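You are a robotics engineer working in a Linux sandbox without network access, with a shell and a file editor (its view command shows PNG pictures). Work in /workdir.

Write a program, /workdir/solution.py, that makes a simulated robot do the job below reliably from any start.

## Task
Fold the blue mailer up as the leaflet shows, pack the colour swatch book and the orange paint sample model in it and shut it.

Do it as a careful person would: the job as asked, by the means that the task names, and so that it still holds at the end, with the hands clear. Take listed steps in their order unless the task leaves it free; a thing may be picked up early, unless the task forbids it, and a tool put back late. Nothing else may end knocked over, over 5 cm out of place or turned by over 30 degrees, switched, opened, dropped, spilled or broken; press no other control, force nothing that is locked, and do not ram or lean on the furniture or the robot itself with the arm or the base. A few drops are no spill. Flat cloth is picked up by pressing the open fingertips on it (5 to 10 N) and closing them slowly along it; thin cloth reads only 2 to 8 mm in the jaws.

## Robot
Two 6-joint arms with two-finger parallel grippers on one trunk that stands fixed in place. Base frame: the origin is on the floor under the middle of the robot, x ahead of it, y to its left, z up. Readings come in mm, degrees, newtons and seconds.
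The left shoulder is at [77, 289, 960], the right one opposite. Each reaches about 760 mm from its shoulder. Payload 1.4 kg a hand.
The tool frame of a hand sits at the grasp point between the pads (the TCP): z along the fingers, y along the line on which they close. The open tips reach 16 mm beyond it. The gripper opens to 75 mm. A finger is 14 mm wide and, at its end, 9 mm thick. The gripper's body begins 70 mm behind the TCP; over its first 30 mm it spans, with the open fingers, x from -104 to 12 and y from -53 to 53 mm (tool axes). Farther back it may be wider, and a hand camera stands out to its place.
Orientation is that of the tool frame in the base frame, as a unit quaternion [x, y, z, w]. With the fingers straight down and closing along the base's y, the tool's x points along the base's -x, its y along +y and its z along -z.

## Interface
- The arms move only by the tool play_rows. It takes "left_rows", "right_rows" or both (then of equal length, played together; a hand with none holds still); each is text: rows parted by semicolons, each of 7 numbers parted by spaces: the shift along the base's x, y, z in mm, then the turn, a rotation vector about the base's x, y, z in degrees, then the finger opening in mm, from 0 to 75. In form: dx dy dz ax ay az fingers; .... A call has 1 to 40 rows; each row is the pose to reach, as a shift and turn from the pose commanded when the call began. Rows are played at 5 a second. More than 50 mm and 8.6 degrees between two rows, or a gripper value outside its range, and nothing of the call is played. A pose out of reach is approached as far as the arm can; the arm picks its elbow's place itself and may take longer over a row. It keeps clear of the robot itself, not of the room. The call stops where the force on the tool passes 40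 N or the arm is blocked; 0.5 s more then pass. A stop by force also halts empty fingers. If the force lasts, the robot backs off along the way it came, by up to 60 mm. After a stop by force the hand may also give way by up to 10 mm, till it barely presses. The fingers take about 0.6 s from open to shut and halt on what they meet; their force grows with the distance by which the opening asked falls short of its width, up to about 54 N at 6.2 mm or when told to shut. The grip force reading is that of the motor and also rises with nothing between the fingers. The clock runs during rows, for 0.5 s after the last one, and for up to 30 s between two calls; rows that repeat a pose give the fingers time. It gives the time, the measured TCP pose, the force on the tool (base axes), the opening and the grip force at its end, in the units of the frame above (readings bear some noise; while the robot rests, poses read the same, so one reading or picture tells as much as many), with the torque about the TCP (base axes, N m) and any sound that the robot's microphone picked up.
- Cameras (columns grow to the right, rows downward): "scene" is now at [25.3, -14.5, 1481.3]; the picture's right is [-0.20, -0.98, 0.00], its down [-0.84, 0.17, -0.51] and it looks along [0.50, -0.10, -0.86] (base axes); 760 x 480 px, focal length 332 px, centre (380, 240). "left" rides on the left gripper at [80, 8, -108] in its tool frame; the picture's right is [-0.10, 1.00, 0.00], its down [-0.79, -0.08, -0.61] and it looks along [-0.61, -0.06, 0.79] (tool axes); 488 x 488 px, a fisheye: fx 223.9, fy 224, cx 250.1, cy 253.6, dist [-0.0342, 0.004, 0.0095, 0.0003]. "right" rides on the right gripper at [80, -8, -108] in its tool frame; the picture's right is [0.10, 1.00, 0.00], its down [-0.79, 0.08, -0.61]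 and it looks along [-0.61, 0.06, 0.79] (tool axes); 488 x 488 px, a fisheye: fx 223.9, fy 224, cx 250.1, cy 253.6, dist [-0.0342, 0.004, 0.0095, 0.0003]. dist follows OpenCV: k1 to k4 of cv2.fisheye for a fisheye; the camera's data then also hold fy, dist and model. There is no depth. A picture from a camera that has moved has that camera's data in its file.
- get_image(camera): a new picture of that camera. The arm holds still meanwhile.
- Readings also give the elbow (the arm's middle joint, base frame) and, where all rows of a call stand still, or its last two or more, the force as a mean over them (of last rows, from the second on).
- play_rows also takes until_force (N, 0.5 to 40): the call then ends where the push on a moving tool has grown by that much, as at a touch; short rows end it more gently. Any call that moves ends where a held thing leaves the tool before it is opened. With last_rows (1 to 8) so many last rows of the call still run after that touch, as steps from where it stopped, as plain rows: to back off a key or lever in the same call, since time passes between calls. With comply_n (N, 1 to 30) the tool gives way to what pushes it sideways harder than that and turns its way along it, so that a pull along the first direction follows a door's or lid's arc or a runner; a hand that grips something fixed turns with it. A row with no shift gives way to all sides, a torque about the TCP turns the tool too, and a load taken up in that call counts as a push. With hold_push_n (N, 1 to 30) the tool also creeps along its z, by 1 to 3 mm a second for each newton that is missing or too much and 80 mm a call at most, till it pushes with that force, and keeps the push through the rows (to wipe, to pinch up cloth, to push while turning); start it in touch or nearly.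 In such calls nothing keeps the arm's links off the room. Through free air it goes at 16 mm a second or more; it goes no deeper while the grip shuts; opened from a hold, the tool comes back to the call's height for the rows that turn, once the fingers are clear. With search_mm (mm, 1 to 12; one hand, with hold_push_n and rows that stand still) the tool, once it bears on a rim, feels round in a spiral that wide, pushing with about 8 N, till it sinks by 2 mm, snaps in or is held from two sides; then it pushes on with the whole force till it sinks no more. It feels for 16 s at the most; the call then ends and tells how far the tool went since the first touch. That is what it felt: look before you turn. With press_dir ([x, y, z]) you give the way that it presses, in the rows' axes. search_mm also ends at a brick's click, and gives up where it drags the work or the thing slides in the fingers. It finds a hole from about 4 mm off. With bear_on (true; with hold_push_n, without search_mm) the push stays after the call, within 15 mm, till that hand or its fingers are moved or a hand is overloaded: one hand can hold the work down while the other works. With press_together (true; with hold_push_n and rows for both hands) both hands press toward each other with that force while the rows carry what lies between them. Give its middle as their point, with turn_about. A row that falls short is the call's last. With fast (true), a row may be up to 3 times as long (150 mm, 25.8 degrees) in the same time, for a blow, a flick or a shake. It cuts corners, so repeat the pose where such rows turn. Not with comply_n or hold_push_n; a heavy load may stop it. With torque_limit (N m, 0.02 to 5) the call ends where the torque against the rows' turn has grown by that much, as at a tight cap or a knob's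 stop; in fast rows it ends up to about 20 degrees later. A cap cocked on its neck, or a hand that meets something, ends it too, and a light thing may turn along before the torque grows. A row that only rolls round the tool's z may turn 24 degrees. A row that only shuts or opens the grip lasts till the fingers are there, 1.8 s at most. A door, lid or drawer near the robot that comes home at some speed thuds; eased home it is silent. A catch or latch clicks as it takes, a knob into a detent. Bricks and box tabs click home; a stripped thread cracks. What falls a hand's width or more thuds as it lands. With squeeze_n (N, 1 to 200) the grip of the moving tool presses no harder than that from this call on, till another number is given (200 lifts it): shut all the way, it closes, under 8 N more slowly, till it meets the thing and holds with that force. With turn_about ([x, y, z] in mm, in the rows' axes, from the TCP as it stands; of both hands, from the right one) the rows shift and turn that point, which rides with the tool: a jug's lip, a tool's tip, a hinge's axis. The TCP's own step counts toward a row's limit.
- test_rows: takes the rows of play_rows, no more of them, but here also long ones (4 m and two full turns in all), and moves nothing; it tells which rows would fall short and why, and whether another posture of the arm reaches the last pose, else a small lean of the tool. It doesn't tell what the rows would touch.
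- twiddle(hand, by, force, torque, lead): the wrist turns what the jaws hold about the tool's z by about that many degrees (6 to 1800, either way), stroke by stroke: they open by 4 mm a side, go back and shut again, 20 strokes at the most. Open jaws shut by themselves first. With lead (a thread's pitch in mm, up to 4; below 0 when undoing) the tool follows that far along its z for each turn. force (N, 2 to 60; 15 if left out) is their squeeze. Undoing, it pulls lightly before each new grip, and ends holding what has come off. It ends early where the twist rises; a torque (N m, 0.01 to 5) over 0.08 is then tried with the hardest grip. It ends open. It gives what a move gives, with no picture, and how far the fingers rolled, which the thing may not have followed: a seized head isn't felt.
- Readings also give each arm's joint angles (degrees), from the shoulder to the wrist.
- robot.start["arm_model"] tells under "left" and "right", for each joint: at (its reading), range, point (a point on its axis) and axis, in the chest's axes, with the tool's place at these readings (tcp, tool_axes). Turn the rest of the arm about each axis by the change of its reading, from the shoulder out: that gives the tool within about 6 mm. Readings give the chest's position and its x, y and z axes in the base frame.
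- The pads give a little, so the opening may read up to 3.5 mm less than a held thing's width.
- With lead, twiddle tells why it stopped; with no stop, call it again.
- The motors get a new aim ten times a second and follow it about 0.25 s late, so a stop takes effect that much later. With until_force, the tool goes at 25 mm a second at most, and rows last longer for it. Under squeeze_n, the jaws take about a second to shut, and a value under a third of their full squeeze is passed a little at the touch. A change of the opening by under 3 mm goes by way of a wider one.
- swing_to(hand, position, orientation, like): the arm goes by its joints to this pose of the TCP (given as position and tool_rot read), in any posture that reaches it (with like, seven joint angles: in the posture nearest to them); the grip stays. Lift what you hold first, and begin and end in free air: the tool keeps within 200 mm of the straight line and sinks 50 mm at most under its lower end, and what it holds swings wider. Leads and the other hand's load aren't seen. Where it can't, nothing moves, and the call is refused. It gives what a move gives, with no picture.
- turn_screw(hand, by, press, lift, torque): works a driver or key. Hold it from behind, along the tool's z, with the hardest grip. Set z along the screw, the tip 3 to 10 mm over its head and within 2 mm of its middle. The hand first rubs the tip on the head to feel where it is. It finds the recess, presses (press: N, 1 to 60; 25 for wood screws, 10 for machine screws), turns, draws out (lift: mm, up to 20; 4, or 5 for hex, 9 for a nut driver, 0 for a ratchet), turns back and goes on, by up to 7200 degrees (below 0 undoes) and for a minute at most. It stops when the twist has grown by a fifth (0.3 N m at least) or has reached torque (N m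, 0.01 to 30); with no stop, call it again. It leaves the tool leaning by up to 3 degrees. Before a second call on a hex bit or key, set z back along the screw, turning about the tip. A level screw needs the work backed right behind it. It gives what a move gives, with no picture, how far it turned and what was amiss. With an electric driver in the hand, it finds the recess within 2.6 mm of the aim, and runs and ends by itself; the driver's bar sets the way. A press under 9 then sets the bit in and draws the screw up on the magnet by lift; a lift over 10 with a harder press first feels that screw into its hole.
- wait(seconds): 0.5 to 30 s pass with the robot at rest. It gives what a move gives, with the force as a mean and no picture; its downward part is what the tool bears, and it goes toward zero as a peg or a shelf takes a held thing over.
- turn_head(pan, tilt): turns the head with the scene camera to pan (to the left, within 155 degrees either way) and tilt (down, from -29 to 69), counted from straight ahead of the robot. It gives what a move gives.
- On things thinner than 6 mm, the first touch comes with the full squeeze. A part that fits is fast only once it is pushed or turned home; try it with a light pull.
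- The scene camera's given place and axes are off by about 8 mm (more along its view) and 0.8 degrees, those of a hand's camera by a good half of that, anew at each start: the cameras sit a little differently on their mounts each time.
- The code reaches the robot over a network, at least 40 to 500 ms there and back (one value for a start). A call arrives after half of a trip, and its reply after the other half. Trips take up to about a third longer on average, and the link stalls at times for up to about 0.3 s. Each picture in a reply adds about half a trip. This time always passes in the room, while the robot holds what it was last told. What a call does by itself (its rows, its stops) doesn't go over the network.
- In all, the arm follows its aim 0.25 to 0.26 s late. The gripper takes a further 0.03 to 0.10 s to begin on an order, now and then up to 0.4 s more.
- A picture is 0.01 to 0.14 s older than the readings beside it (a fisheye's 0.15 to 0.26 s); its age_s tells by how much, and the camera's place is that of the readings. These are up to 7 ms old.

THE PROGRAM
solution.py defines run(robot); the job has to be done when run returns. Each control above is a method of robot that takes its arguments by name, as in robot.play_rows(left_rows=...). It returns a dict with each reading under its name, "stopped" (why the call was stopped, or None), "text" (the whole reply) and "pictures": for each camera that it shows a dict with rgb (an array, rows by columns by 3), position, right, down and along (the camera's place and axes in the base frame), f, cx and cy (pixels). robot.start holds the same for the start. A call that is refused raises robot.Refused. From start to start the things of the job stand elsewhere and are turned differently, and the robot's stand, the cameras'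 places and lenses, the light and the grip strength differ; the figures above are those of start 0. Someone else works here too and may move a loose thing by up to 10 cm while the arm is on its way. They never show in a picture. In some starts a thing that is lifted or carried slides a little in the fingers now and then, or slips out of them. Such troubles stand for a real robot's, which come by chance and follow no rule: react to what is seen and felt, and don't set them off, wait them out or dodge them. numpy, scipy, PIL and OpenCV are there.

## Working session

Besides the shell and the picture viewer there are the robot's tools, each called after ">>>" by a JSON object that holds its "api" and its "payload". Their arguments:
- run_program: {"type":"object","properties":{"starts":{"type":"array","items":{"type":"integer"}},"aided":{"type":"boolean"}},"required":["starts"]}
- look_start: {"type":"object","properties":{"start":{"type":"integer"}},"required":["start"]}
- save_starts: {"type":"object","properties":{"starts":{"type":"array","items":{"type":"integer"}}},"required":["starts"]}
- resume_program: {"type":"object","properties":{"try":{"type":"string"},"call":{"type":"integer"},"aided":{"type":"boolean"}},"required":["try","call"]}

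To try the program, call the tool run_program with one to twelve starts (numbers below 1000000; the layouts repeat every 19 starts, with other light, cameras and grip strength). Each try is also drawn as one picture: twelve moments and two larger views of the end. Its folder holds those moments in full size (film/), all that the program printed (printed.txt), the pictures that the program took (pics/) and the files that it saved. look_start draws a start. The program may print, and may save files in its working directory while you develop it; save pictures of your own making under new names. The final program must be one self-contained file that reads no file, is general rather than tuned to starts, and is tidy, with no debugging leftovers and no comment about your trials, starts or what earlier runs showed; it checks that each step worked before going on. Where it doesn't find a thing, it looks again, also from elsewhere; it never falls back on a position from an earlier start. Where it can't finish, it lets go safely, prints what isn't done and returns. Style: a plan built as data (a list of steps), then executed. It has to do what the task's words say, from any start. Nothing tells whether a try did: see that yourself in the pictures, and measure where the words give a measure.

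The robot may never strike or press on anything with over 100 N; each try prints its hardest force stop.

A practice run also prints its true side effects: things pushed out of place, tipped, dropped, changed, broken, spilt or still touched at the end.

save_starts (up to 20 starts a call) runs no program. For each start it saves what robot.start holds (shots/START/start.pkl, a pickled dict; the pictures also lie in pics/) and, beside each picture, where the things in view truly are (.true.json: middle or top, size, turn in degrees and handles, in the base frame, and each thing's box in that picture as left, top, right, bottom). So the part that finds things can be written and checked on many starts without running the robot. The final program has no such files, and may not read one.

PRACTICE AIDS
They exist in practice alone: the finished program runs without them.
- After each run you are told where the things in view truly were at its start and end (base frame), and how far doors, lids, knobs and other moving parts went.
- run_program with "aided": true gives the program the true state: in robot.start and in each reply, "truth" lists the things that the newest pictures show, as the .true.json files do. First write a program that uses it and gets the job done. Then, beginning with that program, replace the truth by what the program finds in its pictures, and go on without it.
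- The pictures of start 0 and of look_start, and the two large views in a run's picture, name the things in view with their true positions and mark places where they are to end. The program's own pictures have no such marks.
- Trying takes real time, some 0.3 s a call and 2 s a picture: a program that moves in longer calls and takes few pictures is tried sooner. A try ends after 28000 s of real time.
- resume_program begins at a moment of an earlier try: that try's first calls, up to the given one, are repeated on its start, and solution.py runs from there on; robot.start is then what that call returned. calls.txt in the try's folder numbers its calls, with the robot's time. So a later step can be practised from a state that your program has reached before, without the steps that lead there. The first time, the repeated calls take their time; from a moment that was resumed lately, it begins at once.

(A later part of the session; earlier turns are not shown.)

>>> {"api": "run_program", "payload": {"starts": [61,19,29,24,25,33,26,27,31,37], "aided": true}}

```text
start 61: the program ran to its end; ended at 818 s after 492 calls; force stops 0; side effects: sample box flap is still touched; picture: runs/036_start61/film.png
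truly, at the start (base frame, mm): blue mailer middle [452.0, 178.0, 741.0], turned -66.0 degrees; colour swatch book middle [567.0, -295.0, 752.0], turned -179.0 degrees; blue mailer inside top [456.0, 180.0, 743.0], turned -66.0 degrees; orange paint sample model middle [562.0, -219.0, 753.0], turned -174.0 degrees; blue mailer left inner wall middle [376.0, 348.0, 741.0], turned to -0.0 degrees (shut 90.0, open 0.0); blue mailer left wall top middle [390.0, 318.0, 741.0], turned to -0.0 degrees (shut 90.0, open 0.0); blue mailer left outer wall middle [404.0, 287.0, 741.0], turned to -0.0 degrees (shut 90.0, open 0.0); blue mailer left back ear middle [482.0, 309.0, 741.0], turned to 0.0 degrees (shut 90.0, open 0.0); blue mailer left front ear middle [335.0, 243.0, 741.0], turned to -0.0 degrees (shut 90.0, open 0.0); blue mailer left lid wing middle [560.0, 335.0, 741.0], turned to 0.0 degrees (shut 90.0, open 0.0); white sample tray middle [565.0, -259.0, 745.0], turned -177.0 degrees; blue mailer back wall middle [527.0, 211.0, 741.0], turned to -0.0 degrees (shut 90.0, open 0.0); blue mailer front wall middle [377.0, 145.0, 741.0], turned to 0.0 degrees (shut 90.0, open 0.0); blue mailer lid middle [600.0, 244.0, 741.0], turned to -0.0 degrees (shut 90.0, open 0.0)
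truly, at the end (base frame, mm): blue mailer middle [427.0, 88.0, 741.0], turned -77.0 degrees; colour swatch book middle [418.0, 86.0, 751.0], turned -78.0 degrees; orange paint sample model middle [425.0, 83.0, 768.0], turned -77.0 degrees; blue mailer tuck flap middle [366.0, 74.0, 856.0], turned to 26.8 degrees (shut 90.0, open 0.0); blue mailer lid middle [434.0, 90.0, 828.0], turned to 57.6 degrees (shut 90.0, open 0.0); blue mailer front wall middle [377.0, 76.0, 772.0], turned to 91.2 degrees (shut 90.0, open 0.0); blue mailer left lid wing middle [405.0, 162.0, 809.0], turned to 90.6 degrees (shut 90.0, open 0.0); blue mailer left wall top middle [407.0, 171.0, 803.0], turned to 82.5 degrees (shut 90.0, open 0.0); blue mailer right outer wall middle [447.0, 2.0, 772.0], turned to 89.6 degrees (shut 90.0, open 0.0); blue mailer back wall middle [476.0, 99.0, 772.0], turned to 91.3 degrees (shut 90.0, open 0.0); blue mailer left inner wall middle [408.0, 167.0, 774.0], turned to 96.7 degrees (shut 90.0, open 0.0); blue mailer left outer wall middle [407.0, 174.0, 772.0], turned to 89.6 degrees (shut 90.0, open 0.0); white sample tray middle [565.0, -259.0, 745.0], turned -177.0 degrees; mailer leaflet middle [836.0, 52.0, 873.0], turned -98.0 degrees
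truly, parts that move: blue mailer left inner wall turns from 90 (shut) to 0 (open) degrees: -0 at the start, -0 to 98.8 on the way, 96.7 at the end; blue mailer left wall top turns from 90 (shut) to 0 (open) degrees: -0 at the start, -0 to 97.8 on the way, 82.5 at the end; blue mailer left outer wall turns from 90 (shut) to 0 (open) degrees: -0 at the start, -0 to 90.4 on the way, 89.6 at the end; blue mailer left back ear turns from 90 (shut) to 0 (open) degrees: 0 at the start, -1 to 146 on the way, 89.4 at the end; blue mailer left front ear turns from 90 (shut) to 0 (open) degrees: -0 at the start, -22.1 to 143.9 on the way, 89.4 at the end; blue mailer left lid wing turns from 90 (shut) to 0 (open) degrees: 0 at the start, 0 to 154.8 on the way, 90.6 at the end; blue mailer back wall turns from 90 (shut) to 0 (open) degrees: -0 at the start, -0.1 to 139.7 on the way, 91.3 at the end; blue mailer front wall turns from 90 (shut) to 0 (open) degrees: 0 at the start, 0 to 146.2 on the way, 91.2 at the end

start 19: the program ran to its end; ended at 539 s after 283 calls; force stops 0; side effects: none; picture: runs/036_start19/film.png
truly, at the start (base frame, mm): blue mailer middle [473.0, 72.0, 741.0], turned -33.0 degrees; colour swatch book middle [445.0, -289.0, 752.0], turned 86.0 degrees; blue mailer inside top [475.0, 75.0, 743.0], turned -33.0 degrees; orange paint sample model middle [521.0, -292.0, 753.0], turned 91.0 degrees; blue mailer left front ear middle [339.0, 63.0, 741.0], turned to -0.0 degrees (shut 90.0, open 0.0); blue mailer left outer wall middle [373.0, 137.0, 741.0], turned to -0.0 degrees (shut 90.0, open 0.0); blue mailer left wall top middle [345.0, 155.0, 741.0], turned to -0.0 degrees (shut 90.0, open 0.0); blue mailer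 left inner wall middle [317.0, 173.0, 741.0], turned to -0.0 degrees (shut 90.0, open 0.0); blue mailer front wall middle [428.0, 4.0, 741.0], turned to 0.0 degrees (shut 90.0, open 0.0); blue mailer left back ear middle [427.0, 198.0, 741.0], turned to 0.0 degrees (shut 90.0, open 0.0); blue mailer back wall middle [518.0, 141.0, 741.0], turned to -0.0 degrees (shut 90.0, open 0.0); blue mailer left lid wing middle [478.0, 262.0, 741.0], turned to 0.0 degrees (shut 90.0, open 0.0); blue mailer right front ear middle [519.0, -54.0, 741.0], turned to -0.0 degrees (shut 90.0, open 0.0); blue mailer right outer wall middle [573.0, 7.0, 741.0], turned to -0.0 degrees (shut 90.0, open 0.0); blue mailer lid middle [561.0, 208.0, 741.0], turned to -0.0 degrees (shut 90.0, open 0.0); blue mailer right back ear middle [607.0, 81.0, 741.0], turned to 0.0 degrees (shut 90.0, open 0.0)
truly, at the end (base frame, mm): blue mailer middle [603.0, 0.0, 741.0], turned -71.0 degrees; colour swatch book middle [445.0, -289.0, 752.0], turned 86.0 degrees; blue mailer inside top [607.0, 2.0, 743.0], turned -71.0 degrees; orange paint sample model middle [521.0, -292.0, 753.0], turned 91.0 degrees; white sample tray middle [481.0, -291.0, 745.0], turned 88.0 degrees; blue mailer left wall top middle [576.0, 81.0, 802.0], turned to 94.2 degrees (shut 90.0, open 0.0)
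truly, parts that move: blue mailer left front ear turns from 90 (shut) to 0 (open) degrees: -0 at the start, -22.1 to 138.8 on the way, 89.4 at the end; blue mailer left outer wall turns from 90 (shut) to 0 (open) degrees: -0 at the start, -0 to 90.4 on the way, 89.6 at the end; blue mailer left wall top turns from 90 (shut) to 0 (open) degrees: -0 at the start, -0 to 98.3 on the way, 94.2 at the end; blue mailer left inner wall turns from 90 (shut) to 0 (open) degrees: -0 at the start, -0 to 100.3 on the way, 85.1 at the end; blue mailer front wall turns from 90 (shut) to 0 (open) degrees: 0 at the start, 0 to 146.1 on the way, 91.3 at the end; blue mailer left back ear turns from 90 (shut) to 0 (open) degrees: 0 at the start, -1.1 to 141.5 on the way, 89.4 at the end; blue mailer back wall turns from 90 (shut) to 0 (open) degrees: -0 at the start, -0.3 to 139.9 on the way, 85 at the end; blue mailer left lid wing turns from 90 (shut) to 0 (open) degrees: 0 at the start, -0.2 to 4.1 on the way, -0.1 at the end

start 29: the program ran to its end; ended at 854 s after 523 calls; force stops 1, the hardest at 42 N; side effects: sample box flap is still touched; picture: runs/036_start29/film.png
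truly, at the start (base frame, mm): blue mailer middle [439.0, 159.0, 741.0], turned -115.0 degrees; colour swatch book middle [530.0, -186.0, 752.0], turned -82.0 degrees; blue mailer inside top [443.0, 157.0, 743.0], turned -115.0 degrees; orange paint sample model middle [455.0, -199.0, 753.0], turned -77.0 degrees; blue mailer front wall middle [365.0, 193.0, 741.0], turned to 0.0 degrees (shut 90.0, open 0.0); blue mailer right front ear middle [321.0, 95.0, 741.0], turned to -0.0 degrees (shut 90.0, open 0.0); blue mailer right outer wall middle [389.0, 51.0, 741.0], turned to -0.0 degrees (shut 90.0, open 0.0); blue mailer left front ear middle [411.0, 290.0, 741.0], turned to -0.0 degrees (shut 90.0, open 0.0); blue mailer right wall top middle [375.0, 20.0, 741.0], turned to -0.0 degrees (shut 90.0, open 0.0); blue mailer back wall middle [514.0, 124.0, 741.0], turned to -0.0 degrees (shut 90.0, open 0.0); blue mailer left outer wall middle [489.0, 267.0, 741.0], turned to -0.0 degrees (shut 90.0, open 0.0); blue mailer right inner wall middle [361.0, -10.0, 741.0], turned to -0.0 degrees (shut 90.0, open 0.0); blue mailer right back ear middle [467.0, 27.0, 741.0], turned to 0.0 degrees (shut 90.0, open 0.0); blue mailer left wall top middle [503.0, 297.0, 741.0], turned to -0.0 degrees (shut 90.0, open 0.0); blue mailer left back ear middle [557.0, 222.0, 741.0], turned to 0.0 degrees (shut 90.0, open 0.0); blue mailer left inner wall middle [517.0, 327.0, 741.0], turned to -0.0 degrees (shut 90.0, open 0.0)
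truly, at the end (base frame, mm): blue mailer middle [429.0, 108.0, 741.0], turned -77.0 degrees; blue mailer tuck flap middle [369.0, 94.0, 855.0], turned to 28.1 degrees (shut 90.0, open 0.0); blue mailer lid middle [437.0, 109.0, 828.0], turned to 57.7 degrees (shut 90.0, open 0.0); blue mailer front wall middle [380.0, 97.0, 772.0], turned to 91.2 degrees (shut 90.0, open 0.0); blue mailer left lid wing middle [408.0, 182.0, 809.0], turned to 89.0 degrees (shut 90.0, open 0.0); blue mailer left wall top middle [411.0, 191.0, 803.0], turned to 85.7 degrees (shut 90.0, open 0.0); blue mailer right outer wall middle [449.0, 21.0, 772.0], turned to 89.6 degrees (shut 90.0, open 0.0); blue mailer back wall middle [479.0, 119.0, 772.0], turned to 91.3 degrees (shut 90.0, open 0.0); blue mailer left inner wall middle [412.0, 187.0, 773.0], turned to 93.6 degrees (shut 90.0, open 0.0); blue mailer left outer wall middle [410.0, 194.0, 772.0], turned to 89.6 degrees (shut 90.0, open 0.0); white sample tray middle [504.0, -188.0, 745.0], turned -80.0 degrees; mailer leaflet middle [809.0, 83.0, 873.0], turned -92.0 degrees
truly, parts that move: blue mailer front wall turns from 90 (shut) to 0 (open) degrees: 0 at the start, 0 to 147.3 on the way, 91.2 at the end; blue mailer right front ear turns from 90 (shut) to 0 (open) degrees: -0 at the start, -25.2 to 144.4 on the way, 89.5 at the end; blue mailer right outer wall turns from 90 (shut) to 0 (open) degrees: -0 at the start, -0.1 to 90.4 on the way, 89.6 at the end; blue mailer left front ear turns from 90 (shut) to 0 (open) degrees: -0 at the start, -25.2 to 143.2 on the way, 89.5 at the end; blue mailer right wall top turns from 90 (shut) to 0 (open) degrees: -0 at the start, -0 to 97.8 on the way, 80.7 at the end; blue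 mailer back wall turns from 90 (shut) to 0 (open) degrees: -0 at the start, -0.1 to 140.4 on the way, 91.3 at the end; blue mailer left outer wall turns from 90 (shut) to 0 (open) degrees: -0 at the start, -0 to 90.4 on the way, 89.6 at the end; blue mailer right inner wall turns from 90 (shut) to 0 (open) degrees: -0 at the start, -0 to 110.1 on the way, 98.5 at the end

start 24: the program ran to its end; ended at 390 s after 248 calls; force stops 0; side effects: sample box right side is still touched; picture: runs/036_start24/film.png
truly, at the start (base frame, mm): blue mailer middle [428.0, 197.0, 741.0], turned -106.0 degrees; colour swatch book middle [508.0, -290.0, 752.0], turned -148.0 degrees; blue mailer inside top [432.0, 196.0, 743.0], turned -106.0 degrees; orange paint sample model middle [466.0, -227.0, 753.0], turned -143.0 degrees; blue mailer right front ear middle [321.0, 116.0, 741.0], turned to -0.0 degrees (shut 90.0, open 0.0); blue mailer right outer wall middle [395.0, 82.0, 741.0], turned to -0.0 degrees (shut 90.0, open 0.0); blue mailer right wall top middle [386.0, 50.0, 741.0], turned to -0.0 degrees (shut 90.0, open 0.0); blue mailer front wall middle [350.0, 219.0, 741.0], turned to 0.0 degrees (shut 90.0, open 0.0); blue mailer right inner wall middle [377.0, 18.0, 741.0], turned to -0.0 degrees (shut 90.0, open 0.0); blue mailer right back ear middle [476.0, 71.0, 741.0], turned to 0.0 degrees (shut 90.0, open 0.0); blue mailer back wall middle [507.0, 174.0, 741.0], turned to -0.0 degrees (shut 90.0, open 0.0); blue mailer left front ear middle [380.0, 322.0, 741.0], turned to -0.0 degrees (shut 90.0, open 0.0); blue mailer left outer wall middle [461.0, 311.0, 741.0], turned to -0.0 degrees (shut 90.0, open 0.0); blue mailer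 right lid wing middle [557.0, 56.0, 741.0], turned to 0.0 degrees (shut 90.0, open 0.0); blue mailer left wall top middle [470.0, 344.0, 741.0], turned to -0.0 degrees (shut 90.0, open 0.0); blue mailer left back ear middle [535.0, 278.0, 741.0], turned to 0.0 degrees (shut 90.0, open 0.0)
truly, at the end (base frame, mm): blue mailer middle [292.0, -345.0, 786.0], turned 162.0 degrees; colour swatch book middle [508.0, -290.0, 752.0], turned -148.0 degrees; blue mailer inside top [291.0, -349.0, 787.0], turned 162.0 degrees; orange paint sample model middle [466.0, -227.0, 753.0], turned -143.0 degrees; blue mailer right lid wing middle [247.0, -385.0, 932.0], turned to 0.3 degrees (shut 90.0, open 0.0); blue mailer lid middle [329.0, -411.0, 882.0], turned to 0.2 degrees (shut 90.0, open 0.0); blue mailer tuck flap middle [366.0, -423.0, 948.0], turned to -0.9 degrees (shut 90.0, open 0.0); blue mailer right back ear middle [201.0, -370.0, 865.0], turned to -0.9 degrees (shut 90.0, open 0.0); blue mailer back wall middle [291.0, -399.0, 812.0], turned to 89.9 degrees (shut 90.0, open 0.0); blue mailer right outer wall middle [194.0, -314.0, 846.0], turned to 1.3 degrees (shut 90.0, open 0.0); blue mailer right front ear middle [234.0, -267.0, 865.0], turned to -8.7 degrees (shut 90.0, open 0.0); blue mailer right wall top middle [166.0, -305.0, 864.0], turned to 0.1 degrees (shut 90.0, open 0.0); blue mailer front wall middle [322.0, -299.0, 812.0], turned to 86.1 degrees (shut 90.0, open 0.0); blue mailer right inner wall middle [140.0, -296.0, 881.0], turned to 0.3 degrees (shut 90.0, open 0.0); blue mailer left lid wing middle [411.0, -437.0, 832.0], turned to 0.2 degrees (shut 90.0, open 0.0); blue mailer left wall top middle [391.0, -377.0, 796.0], turned to 81.4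 degrees (shut 90.0, open 0.0)
truly, parts that move: blue mailer right front ear turns from 90 (shut) to 0 (open) degrees: -0 at the start, -22 to -0 on the way, -8.7 at the end; blue mailer right outer wall turns from 90 (shut) to 0 (open) degrees: -0 at the start, -0 to 2.9 on the way, 1.3 at the end; blue mailer right wall top turns from 90 (shut) to 0 (open) degrees: -0 at the start, -0.1 to 0.1 on the way, 0.1 at the end; blue mailer front wall turns from 90 (shut) to 0 (open) degrees: 0 at the start, 0 to 146.1 on the way, 86.1 at the end; blue mailer right inner wall turns from 90 (shut) to 0 (open) degrees: -0 at the start, -0 to 0.3 on the way, 0.3 at the end; blue mailer right back ear turns from 90 (shut) to 0 (open) degrees: 0 at the start, -8 to 0.4 on the way, -0.9 at the end; blue mailer back wall turns from 90 (shut) to 0 (open) degrees: -0 at the start, -0 to 140.1 on the way, 89.9 at the end; blue mailer left front ear turns from 90 (shut) to 0 (open) degrees: -0 at the start, -22 to 142.5 on the way, 89.4 at the end

start 25: the program ran to its end; ended at 224 s after 132 calls; force stops 0; side effects: none; picture: runs/036_start25/film.png
truly, at the start (base frame, mm): blue mailer middle [481.0, 114.0, 741.0], turned -77.0 degrees; colour swatch book middle [475.0, -227.0, 752.0], turned -91.0 degrees; blue mailer inside top [485.0, 115.0, 743.0], turned -77.0 degrees; orange paint sample model middle [399.0, -228.0, 753.0], turned -86.0 degrees; blue mailer left inner wall middle [438.0, 295.0, 741.0], turned to -0.0 degrees (shut 90.0, open 0.0); blue mailer left wall top middle [446.0, 263.0, 741.0], turned to -0.0 degrees (shut 90.0, open 0.0); blue mailer left outer wall middle [454.0, 230.0, 741.0], turned to -0.0 degrees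 (shut 90.0, open 0.0); blue mailer left front ear middle [378.0, 200.0, 741.0], turned to -0.0 degrees (shut 90.0, open 0.0); blue mailer left back ear middle [535.0, 237.0, 741.0], turned to 0.0 degrees (shut 90.0, open 0.0); white sample tray middle [439.0, -228.0, 745.0], turned -89.0 degrees; blue mailer left lid wing middle [616.0, 248.0, 741.0], turned to 0.0 degrees (shut 90.0, open 0.0)
truly, at the end (base frame, mm): blue mailer middle [489.0, 110.0, 742.0], turned -77.0 degrees; colour swatch book middle [475.0, -227.0, 752.0], turned -91.0 degrees; blue mailer inside top [493.0, 111.0, 743.0], turned -77.0 degrees; orange paint sample model middle [399.0, -228.0, 753.0], turned -86.0 degrees; blue mailer left inner wall middle [448.0, 292.0, 742.0], turned to -0.0 degrees (shut 90.0, open 0.0); blue mailer left front ear middle [387.0, 198.0, 742.0], turned to 0.1 degrees (shut 90.0, open 0.0); blue mailer left wall top middle [455.0, 259.0, 742.0], turned to -0.0 degrees (shut 90.0, open 0.0); white sample tray middle [439.0, -228.0, 745.0], turned -89.0 degrees; blue mailer left outer wall middle [463.0, 226.0, 742.0], turned to 0.0 degrees (shut 90.0, open 0.0); blue mailer left back ear middle [544.0, 233.0, 742.0], turned to 0.1 degrees (shut 90.0, open 0.0); blue mailer front wall middle [409.0, 92.0, 742.0], turned to 0.7 degrees (shut 90.0, open 0.0); blue mailer left lid wing middle [626.0, 243.0, 742.0], turned to 0.0 degrees (shut 90.0, open 0.0); blue mailer back wall middle [569.0, 128.0, 741.0], turned to 0.0 degrees (shut 90.0, open 0.0)
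truly, parts that move: blue mailer left inner wall turns from 90 (shut) to 0 (open) degrees: -0 at the start, -0 to -0 on the way, -0 at the end; blue mailer left wall top turns from 90 (shut) to 0 (open) degrees: -0 at the start, -0 to -0 on the way, -0 at the end; blue mailer left outer wall turns from 90 (shut) to 0 (open) degrees: -0 at the start, -0 to 0.1 on the way, 0 at the end; blue mailer left front ear turns from 90 (shut) to 0 (open) degrees: -0 at the start, -0 to 0.1 on the way, 0.1 at the end; blue mailer left back ear turns from 90 (shut) to 0 (open) degrees: 0 at the start, 0 to 0.1 on the way, 0.1 at the end; blue mailer left lid wing turns from 90 (shut) to 0 (open) degrees: 0 at the start, 0 to 0 on the way, 0 at the end; blue mailer front wall turns from 90 (shut) to 0 (open) degrees: 0 at the start, 0 to 0.7 on the way, 0.7 at the end; blue mailer back wall turns from 90 (shut) to 0 (open) degrees: -0 at the start, -0 to -0 on the way, 0 at the end

start 33: the program ran to its end; ended at 205 s after 141 calls; force stops 0; side effects: none; picture: runs/036_start33/film.png
truly, at the start (base frame, mm): blue mailer middle [427.0, 276.0, 741.0], turned -70.0 degrees; colour swatch book middle [502.0, -77.0, 752.0], turned -67.0 degrees; blue mailer inside top [431.0, 277.0, 743.0], turned -70.0 degrees; orange paint sample model middle [434.0, -110.0, 753.0], turned -62.0 degrees; blue mailer front wall middle [351.0, 248.0, 741.0], turned to 0.0 degrees (shut 90.0, open 0.0); blue mailer left front ear middle [315.0, 349.0, 741.0], turned to -0.0 degrees (shut 90.0, open 0.0); blue mailer left outer wall middle [387.0, 388.0, 741.0], turned to -0.0 degrees (shut 90.0, open 0.0); blue mailer right front ear middle [388.0, 147.0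, 741.0], turned to -0.0 degrees (shut 90.0, open 0.0); blue mailer left wall top middle [375.0, 420.0, 741.0], turned to -0.0 degrees (shut 90.0, open 0.0); blue mailer left inner wall middle [364.0, 450.0, 741.0], turned to -0.0 degrees (shut 90.0, open 0.0); blue mailer right outer wall middle [468.0, 164.0, 741.0], turned to -0.0 degrees (shut 90.0, open 0.0); blue mailer back wall middle [505.0, 304.0, 741.0], turned to -0.0 degrees (shut 90.0, open 0.0); blue mailer left back ear middle [466.0, 404.0, 741.0], turned to 0.0 degrees (shut 90.0, open 0.0); blue mailer right wall top middle [479.0, 132.0, 741.0], turned to -0.0 degrees (shut 90.0, open 0.0); blue mailer right back ear middle [540.0, 202.0, 741.0], turned to 0.0 degrees (shut 90.0, open 0.0); blue mailer right inner wall middle [491.0, 101.0, 741.0], turned to -0.0 degrees (shut 90.0, open 0.0)
truly, at the end (base frame, mm): blue mailer middle [492.0, 298.0, 742.0], turned -74.0 degrees; colour swatch book middle [502.0, -77.0, 752.0], turned -67.0 degrees; blue mailer inside top [495.0, 299.0, 743.0], turned -74.0 degrees; orange paint sample model middle [434.0, -110.0, 753.0], turned -62.0 degrees; blue mailer left front ear middle [384.0, 379.0, 742.0], turned to 0.4 degrees (shut 90.0, open 0.0); blue mailer left wall top middle [449.0, 445.0, 742.0], turned to -0.0 degrees (shut 90.0, open 0.0); blue mailer front wall middle [413.0, 275.0, 742.0], turned to 0.1 degrees (shut 90.0, open 0.0); blue mailer left inner wall middle [440.0, 476.0, 742.0], turned to -0.0 degrees (shut 90.0, open 0.0); blue mailer left outer wall middle [459.0, 412.0, 742.0], turned to 0.0 degrees (shut 90.0, open 0.0); blue mailer left back ear middle [539.0, 423.0, 742.0], turned to 0.2 degrees (shut 90.0, open 0.0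); blue mailer right front ear middle [444.0, 172.0, 742.0], turned to 0.8 degrees (shut 90.0, open 0.0); blue mailer back wall middle [570.0, 321.0, 741.0], turned to 0.0 degrees (shut 90.0, open 0.0); blue mailer right outer wall middle [524.0, 183.0, 742.0], turned to 0.1 degrees (shut 90.0, open 0.0); blue mailer left lid wing middle [620.0, 438.0, 742.0], turned to 0.1 degrees (shut 90.0, open 0.0); blue mailer right wall top middle [534.0, 151.0, 742.0], turned to -0.0 degrees (shut 90.0, open 0.0); blue mailer right back ear middle [599.0, 217.0, 742.0], turned to 0.2 degrees (shut 90.0, open 0.0)
truly, parts that move: blue mailer front wall turns from 90 (shut) to 0 (open) degrees: 0 at the start, 0 to 0.5 on the way, 0.1 at the end; blue mailer left front ear turns from 90 (shut) to 0 (open) degrees: -0 at the start, -0 to 0.5 on the way, 0.4 at the end; blue mailer left outer wall turns from 90 (shut) to 0 (open) degrees: -0 at the start, -0 to 0.2 on the way, 0 at the end; blue mailer right front ear turns from 90 (shut) to 0 (open) degrees: -0 at the start, -0 to 0.8 on the way, 0.8 at the end; blue mailer left wall top turns from 90 (shut) to 0 (open) degrees: -0 at the start, -0 to -0 on the way, -0 at the end; blue mailer left inner wall turns from 90 (shut) to 0 (open) degrees: -0 at the start, -0 to -0 on the way, -0 at the end; blue mailer right outer wall turns from 90 (shut) to 0 (open) degrees: -0 at the start, -0 to 0.2 on the way, 0.1 at the end; blue mailer back wall turns from 90 (shut) to 0 (open) degrees: -0 at the start, -0.1 to -0 on the way, 0 at the end

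start 26: the program ran to its end; ended at 574 s after 313 calls; force stops 0; side effects: sample box front is still touched; picture: runs/036_start26/film.png
truly, at the start (base frame, mm): blue mailer middle [377.0, 293.0, 741.0], turned -120.0 degrees; colour swatch book middle [551.0, -155.0, 752.0], turned -147.0 degrees; blue mailer inside top [380.0, 291.0, 743.0], turned -120.0 degrees; orange paint sample model middle [508.0, -93.0, 753.0], turned -142.0 degrees; blue mailer right outer wall middle [317.0, 190.0, 741.0], turned to -0.0 degrees (shut 90.0, open 0.0); blue mailer right front ear middle [253.0, 240.0, 741.0], turned to -0.0 degrees (shut 90.0, open 0.0); blue mailer right wall top middle [300.0, 161.0, 741.0], turned to -0.0 degrees (shut 90.0, open 0.0); blue mailer front wall middle [306.0, 334.0, 741.0], turned to 0.0 degrees (shut 90.0, open 0.0); blue mailer right inner wall middle [284.0, 132.0, 741.0], turned to -0.0 degrees (shut 90.0, open 0.0); blue mailer right back ear middle [393.0, 160.0, 741.0], turned to 0.0 degrees (shut 90.0, open 0.0); blue mailer back wall middle [448.0, 252.0, 741.0], turned to -0.0 degrees (shut 90.0, open 0.0); blue mailer left front ear middle [361.0, 427.0, 741.0], turned to -0.0 degrees (shut 90.0, open 0.0); blue mailer right lid wing middle [468.0, 126.0, 741.0], turned to 0.0 degrees (shut 90.0, open 0.0); blue mailer left outer wall middle [436.0, 396.0, 741.0], turned to -0.0 degrees (shut 90.0, open 0.0); blue mailer lid middle [518.0, 212.0, 741.0], turned to -0.0 degrees (shut 90.0, open 0.0); blue mailer left back ear middle [500.0, 346.0, 741.0], turned to 0.0 degrees (shut 90.0, open 0.0)
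truly, at the end (base frame, mm): blue mailer middle [399.0, 210.0, 743.0], turned -92.0 degrees; colour swatch book middle [551.0, -157.0, 752.0], turned -147.0 degrees; blue mailer inside top [403.0, 210.0, 744.0], turned -92.0 degrees; orange paint sample model middle [507.0, -95.0, 753.0], turned -142.0 degrees; blue mailer left front ear middle [372.0, 296.0, 771.0], turned to 89.4 degrees (shut 90.0, open 0.0); blue mailer left inner wall middle [401.0, 291.0, 774.0], turned to 93.8 degrees (shut 90.0, open 0.0); blue mailer left outer wall middle [401.0, 299.0, 773.0], turned to 89.5 degrees (shut 90.0, open 0.0); blue mailer left wall top middle [400.0, 295.0, 804.0], turned to 85.5 degrees (shut 90.0, open 0.0); blue mailer front wall middle [347.0, 212.0, 772.0], turned to 89.8 degrees (shut 90.0, open 0.0); blue mailer right inner wall middle [393.0, 24.0, 744.0], turned to 0.0 degrees (shut 90.0, open 0.0); blue mailer left back ear middle [431.0, 294.0, 773.0], turned to 89.4 degrees (shut 90.0, open 0.0); blue mailer right wall top middle [394.0, 57.0, 744.0], turned to 0.2 degrees (shut 90.0, open 0.0); blue mailer right outer wall middle [395.0, 91.0, 743.0], turned to 0.9 degrees (shut 90.0, open 0.0); blue mailer right lid wing middle [447.0, 109.0, 855.0], turned to 0.7 degrees (shut 90.0, open 0.0); blue mailer back wall middle [451.0, 208.0, 774.0], turned to 88.4 degrees (shut 90.0, open 0.0); blue mailer right back ear middle [427.0, 117.0, 773.0], turned to 70.6 degrees (shut 90.0, open 0.0)
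truly, parts that move: blue mailer right outer wall turns from 90 (shut) to 0 (open) degrees: -0 at the start, -4.6 to 3.9 on the way, 0.9 at the end; blue mailer right front ear turns from 90 (shut) to 0 (open) degrees: -0 at the start, -22.9 to 141.1 on the way, 80.3 at the end; blue mailer right wall top turns from 90 (shut) to 0 (open) degrees: -0 at the start, -2.2 to 1.7 on the way, 0.2 at the end; blue mailer front wall turns from 90 (shut) to 0 (open) degrees: 0 at the start, 0 to 146.4 on the way, 89.8 at the end; blue mailer right inner wall turns from 90 (shut) to 0 (open) degrees: -0 at the start, -2 to 1.3 on the way, 0 at the end; blue mailer right back ear turns from 90 (shut) to 0 (open) degrees: 0 at the start, -6.4 to 148.6 on the way, 70.6 at the end; blue mailer back wall turns from 90 (shut) to 0 (open) degrees: -0 at the start, -0.1 to 139 on the way, 88.4 at the end; blue mailer left front ear turns from 90 (shut) to 0 (open) degrees: -0 at the start, -22.9 to 143.8 on the way, 89.4 at the end

start 27: the program ran to its end; ended at 543 s after 289 calls; force stops 1, the hardest at 40 N; side effects: sample box lid is still touched; sample box flap is still touched; picture: runs/036_start27/film.png
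truly, at the start (base frame, mm): blue mailer middle [421.0, 258.0, 741.0], turned -178.0 degrees; colour swatch book middle [315.0, -107.0, 752.0], turned 8.0 degrees; blue mailer inside top [421.0, 254.0, 743.0], turned -178.0 degrees; orange paint sample model middle [328.0, -182.0, 753.0], turned 13.0 degrees; white sample tray middle [321.0, -143.0, 745.0], turned 10.0 degrees; blue mailer right outer wall middle [302.0, 255.0, 741.0], turned to -0.0 degrees (shut 90.0, open 0.0); blue mailer right wall top middle [268.0, 254.0, 741.0], turned to -0.0 degrees (shut 90.0, open 0.0); blue mailer right back ear middle [316.0, 174.0, 741.0], turned to 0.0 degrees (shut 90.0, open 0.0); blue mailer right inner wall middle [235.0, 252.0, 741.0], turned to -0.0 degrees (shut 90.0, open 0.0); blue mailer right lid wing middle [327.0, 93.0, 741.0], turned to 0.0 degrees (shut 90.0, open 0.0); blue mailer right front ear middle [311.0, 336.0, 741.0], turned to -0.0 degrees (shut 90.0, open 0.0); blue mailer tuck flap middle [428.0, 19.0, 741.0], turned to -0.0 degrees (shut 90.0, open 0.0); blue mailer back wall middle [423.0, 176.0, 741.0], turned to -0.0 degrees (shut 90.0, open 0.0); blue mailer front wall middle [418.0, 340.0, 741.0], turned to 0.0 degrees (shut 90.0, open 0.0); blue mailer lid middle [426.0, 96.0, 741.0], turned to -0.0 degrees (shut 90.0, open 0.0); blue mailer left back ear middle [531.0, 181.0, 741.0], turned to 0.0 degrees (shut 90.0, open 0.0)
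truly, at the end (base frame, mm): blue mailer middle [299.0, 224.0, 742.0], turned -64.0 degrees; colour swatch book middle [315.0, -107.0, 752.0], turned 8.0 degrees; blue mailer inside top [302.0, 226.0, 743.0], turned -64.0 degrees; orange paint sample model middle [328.0, -182.0, 753.0], turned 13.0 degrees; blue mailer right inner wall middle [376.0, 63.0, 763.0], turned to -0.7 degrees (shut 90.0, open 0.0); blue mailer tuck flap middle [355.0, 252.0, 929.0], turned to 0.1 degrees (shut 90.0, open 0.0); blue mailer lid middle [353.0, 250.0, 852.0], turned to 4.2 degrees (shut 90.0, open 0.0); blue mailer left lid wing middle [310.0, 340.0, 852.0], turned to 0.3 degrees (shut 90.0, open 0.0); blue mailer right wall top middle [365.0, 87.0, 745.0], turned to 34.6 degrees (shut 90.0, open 0.0); blue mailer right outer wall middle [350.0, 117.0, 742.0], turned to 0.9 degrees (shut 90.0, open 0.0); blue mailer left wall top middle [262.0, 301.0, 803.0], turned to 79.1 degrees (shut 90.0, open 0.0); blue mailer right back ear middle [375.0, 151.0, 772.0], turned to 51.5 degrees (shut 90.0, open 0.0); blue mailer right front ear middle [307.0, 131.0, 773.0], turned to 83.1 degrees (shut 90.0, open 0.0); blue mailer left back ear middle [291.0, 315.0, 773.0], turned to 89.4 degrees (shut 90.0, open 0.0); blue mailer back wall middle [348.0, 248.0, 772.0], turned to 83.6 degrees (shut 90.0, open 0.0); blue mailer left inner wall middle [263.0, 298.0, 774.0], turned to 100.1 degrees (shut 90.0, open 0.0)
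truly, parts that move: blue mailer right outer wall turns from 90 (shut) to 0 (open) degrees: -0 at the start, -0 to 15.5 on the way, 0.9 at the end; blue mailer right wall top turns from 90 (shut) to 0 (open) degrees: -0 at the start, -0 to 80.2 on the way, 34.6 at the end; blue mailer right back ear turns from 90 (shut) to 0 (open) degrees: 0 at the start, -8.2 to 98 on the way, 51.5 at the end; blue mailer right inner wall turns from 90 (shut) to 0 (open) degrees: -0 at the start, -0.9 to 13.2 on the way, -0.7 at the end; blue mailer right lid wing turns from 90 (shut) to 0 (open) degrees: 0 at the start, -0.4 to 0.5 on the way, -0 at the end; blue mailer right front ear turns from 90 (shut) to 0 (open) degrees: -0 at the start, -24.8 to 141.1 on the way, 83.1 at the end; blue mailer tuck flap turns from 90 (shut) to 0 (open) degrees: -0 at the start, -1.5 to 2.1 on the way, 0.1 at the end; blue mailer back wall turns from 90 (shut) to 0 (open) degrees: -0 at the start, -0 to 140.2 on the way, 83.6 at the end

start 31: the program ran to its end; ended at 577 s after 306 calls; force stops 0; side effects: sample box front is still touched; picture: runs/036_start31/film.png
truly, at the start (base frame, mm): blue mailer middle [490.0, 245.0, 741.0], turned -73.0 degrees; colour swatch book middle [487.0, -173.0, 752.0], turned 144.0 degrees; blue mailer inside top [494.0, 246.0, 743.0], turned -73.0 degrees; orange paint sample model middle [529.0, -110.0, 753.0], turned 149.0 degrees; blue mailer left inner wall middle [436.0, 422.0, 741.0], turned to -0.0 degrees (shut 90.0, open 0.0); blue mailer left wall top middle [445.0, 391.0, 741.0], turned to -0.0 degrees (shut 90.0, open 0.0); blue mailer left front ear middle [382.0, 324.0, 741.0], turned to -0.0 degrees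 (shut 90.0, open 0.0); blue mailer left outer wall middle [455.0, 358.0, 741.0], turned to -0.0 degrees (shut 90.0, open 0.0); blue mailer left back ear middle [536.0, 371.0, 741.0], turned to 0.0 degrees (shut 90.0, open 0.0); white sample tray middle [507.0, -143.0, 745.0], turned 146.0 degrees; blue mailer front wall middle [412.0, 221.0, 741.0], turned to 0.0 degrees (shut 90.0, open 0.0); blue mailer left lid wing middle [617.0, 387.0, 741.0], turned to 0.0 degrees (shut 90.0, open 0.0)
truly, at the end (base frame, mm): blue mailer middle [441.0, 195.0, 742.0], turned -83.0 degrees; colour swatch book middle [487.0, -173.0, 752.0], turned 144.0 degrees; blue mailer inside top [445.0, 196.0, 744.0], turned -83.0 degrees; orange paint sample model middle [529.0, -110.0, 753.0], turned 149.0 degrees; blue mailer left front ear middle [402.0, 276.0, 771.0], turned to 89.4 degrees (shut 90.0, open 0.0); blue mailer left inner wall middle [431.0, 276.0, 774.0], turned to 95.5 degrees (shut 90.0, open 0.0); blue mailer left wall top middle [431.0, 280.0, 803.0], turned to 83.8 degrees (shut 90.0, open 0.0); blue mailer left outer wall middle [430.0, 283.0, 773.0], turned to 89.6 degrees (shut 90.0, open 0.0); blue mailer front wall middle [390.0, 189.0, 772.0], turned to 89.7 degrees (shut 90.0, open 0.0); blue mailer left back ear middle [461.0, 283.0, 772.0], turned to 89.4 degrees (shut 90.0, open 0.0); blue mailer right inner wall middle [464.0, 11.0, 744.0], turned to 0.2 degrees (shut 90.0, open 0.0); blue mailer right wall top middle [460.0, 43.0, 743.0], turned to 0.0 degrees (shut 90.0, open 0.0); blue mailer right lid wing middle [507.0, 103.0, 854.0], turned to 1.1 degrees (shut 90.0, open 0.0); blue mailer back wall middle [493.0, 202.0, 773.0], turned to 87.9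 degrees (shut 90.0, open 0.0); blue mailer right outer wall middle [456.0, 77.0, 743.0], turned to 0.9 degrees (shut 90.0, open 0.0); blue mailer left lid wing middle [484.0, 300.0, 854.0], turned to -1.2 degrees (shut 90.0, open 0.0)
truly, parts that move: blue mailer left inner wall turns from 90 (shut) to 0 (open) degrees: -0 at the start, -0 to 96.3 on the way, 95.5 at the end; blue mailer left wall top turns from 90 (shut) to 0 (open) degrees: -0 at the start, -0 to 98.4 on the way, 83.8 at the end; blue mailer left front ear turns from 90 (shut) to 0 (open) degrees: -0 at the start, -23.4 to 142 on the way, 89.4 at the end; blue mailer left outer wall turns from 90 (shut) to 0 (open) degrees: -0 at the start, -0 to 90.4 on the way, 89.6 at the end; blue mailer left back ear turns from 90 (shut) to 0 (open) degrees: 0 at the start, -1.1 to 140.3 on the way, 89.4 at the end; blue mailer front wall turns from 90 (shut) to 0 (open) degrees: 0 at the start, 0 to 146.6 on the way, 89.7 at the end; blue mailer left lid wing turns from 90 (shut) to 0 (open) degrees: 0 at the start, -1.5 to 1.3 on the way, -1.2 at the end; blue mailer back wall turns from 90 (shut) to 0 (open) degrees: -0 at the start, -0.1 to 139.2 on the way, 87.9 at the end

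start 37: the program ran to its end; ended at 210 s after 132 calls; force stops 0; side effects: none; picture: runs/036_start37/film.png
truly, at the start (base frame, mm): blue mailer middle [461.0, 132.0, 741.0], turned -63.0 degrees; colour swatch book middle [522.0, -256.0, 752.0], turned -155.0 degrees; blue mailer inside top [465.0, 134.0, 743.0], turned -63.0 degrees; orange paint sample model middle [487.0, -188.0, 753.0], turned -150.0 degrees; blue mailer left front ear middle [340.0, 191.0, 741.0], turned to -0.0 degrees (shut 90.0, open 0.0); blue mailer front wall middle [388.0, 95.0, 741.0], turned to 0.0 degrees (shut 90.0, open 0.0); blue mailer left outer wall middle [406.0, 238.0, 741.0], turned to -0.0 degrees (shut 90.0, open 0.0); blue mailer left wall top middle [391.0, 268.0, 741.0], turned to -0.0 degrees (shut 90.0, open 0.0); blue mailer left inner wall middle [376.0, 297.0, 741.0], turned to -0.0 degrees (shut 90.0, open 0.0); blue mailer left back ear middle [483.0, 264.0, 741.0], turned to 0.0 degrees (shut 90.0, open 0.0); blue mailer back wall middle [534.0, 170.0, 741.0], turned to -0.0 degrees (shut 90.0, open 0.0); blue mailer right front ear middle [439.0, 0.0, 741.0], turned to -0.0 degrees (shut 90.0, open 0.0); blue mailer right outer wall middle [516.0, 26.0, 741.0], turned to -0.0 degrees (shut 90.0, open 0.0); blue mailer left lid wing middle [560.0, 295.0, 741.0], turned to 0.0 degrees (shut 90.0, open 0.0); blue mailer right back ear middle [582.0, 73.0, 741.0], turned to 0.0 degrees (shut 90.0, open 0.0); blue mailer right wall top middle [531.0, -4.0, 741.0], turned to -0.0 degrees (shut 90.0, open 0.0)
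truly, at the end (base frame, mm): blue mailer middle [490.0, 138.0, 742.0], turned -66.0 degrees; colour swatch book middle [522.0, -256.0, 752.0], turned -155.0 degrees; blue mailer inside top [494.0, 139.0, 743.0], turned -66.0 degrees; orange paint sample model middle [487.0, -188.0, 753.0], turned -150.0 degrees; blue mailer left inner wall middle [416.0, 308.0, 742.0], turned to -0.0 degrees (shut 90.0, open 0.0); blue mailer left wall top middle [429.0, 278.0, 742.0], turned to -0.0 degrees (shut 90.0, open 0.0); blue mailer left front ear middle [373.0, 204.0, 742.0], turned to 0.2 degrees (shut 90.0, open 0.0); blue mailer left outer wall middle [442.0, 247.0, 742.0], turned to 0.0 degrees (shut 90.0, open 0.0); blue mailer left back ear middle [521.0, 268.0, 742.0], turned to 0.1 degrees (shut 90.0, open 0.0); white sample tray middle [505.0, -224.0, 745.0], turned -153.0 degrees; blue mailer front wall middle [415.0, 105.0, 742.0], turned to 0.9 degrees (shut 90.0, open 0.0); blue mailer left lid wing middle [599.0, 294.0, 742.0], turned to 0.1 degrees (shut 90.0, open 0.0); blue mailer back wall middle [566.0, 171.0, 742.0], turned to -0.0 degrees (shut 90.0, open 0.0); blue mailer lid middle [639.0, 203.0, 741.0], turned to 0.0 degrees (shut 90.0, open 0.0)
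truly, parts that move: blue mailer left front ear turns from 90 (shut) to 0 (open) degrees: -0 at the start, -0 to 0.2 on the way, 0.2 at the end; blue mailer front wall turns from 90 (shut) to 0 (open) degrees: 0 at the start, 0 to 1.1 on the way, 0.9 at the end; blue mailer left outer wall turns from 90 (shut) to 0 (open) degrees: -0 at the start, -0 to 0.3 on the way, 0 at the end; blue mailer left wall top turns from 90 (shut) to 0 (open) degrees: -0 at the start, -0 to -0 on the way, -0 at the end; blue mailer left inner wall turns from 90 (shut) to 0 (open) degrees: -0 at the start, -0 to -0 on the way, -0 at the end; blue mailer left back ear turns from 90 (shut) to 0 (open) degrees: 0 at the start, 0 to 0.1 on the way, 0.1 at the end; blue mailer back wall turns from 90 (shut) to 0 (open) degrees: -0 at the start, -0 to -0 on the way, -0 at the end; blue mailer right front ear turns from 90 (shut) to 0 (open) degrees: -0 at the start, -0 to -0 on the way, -0 at the end
```

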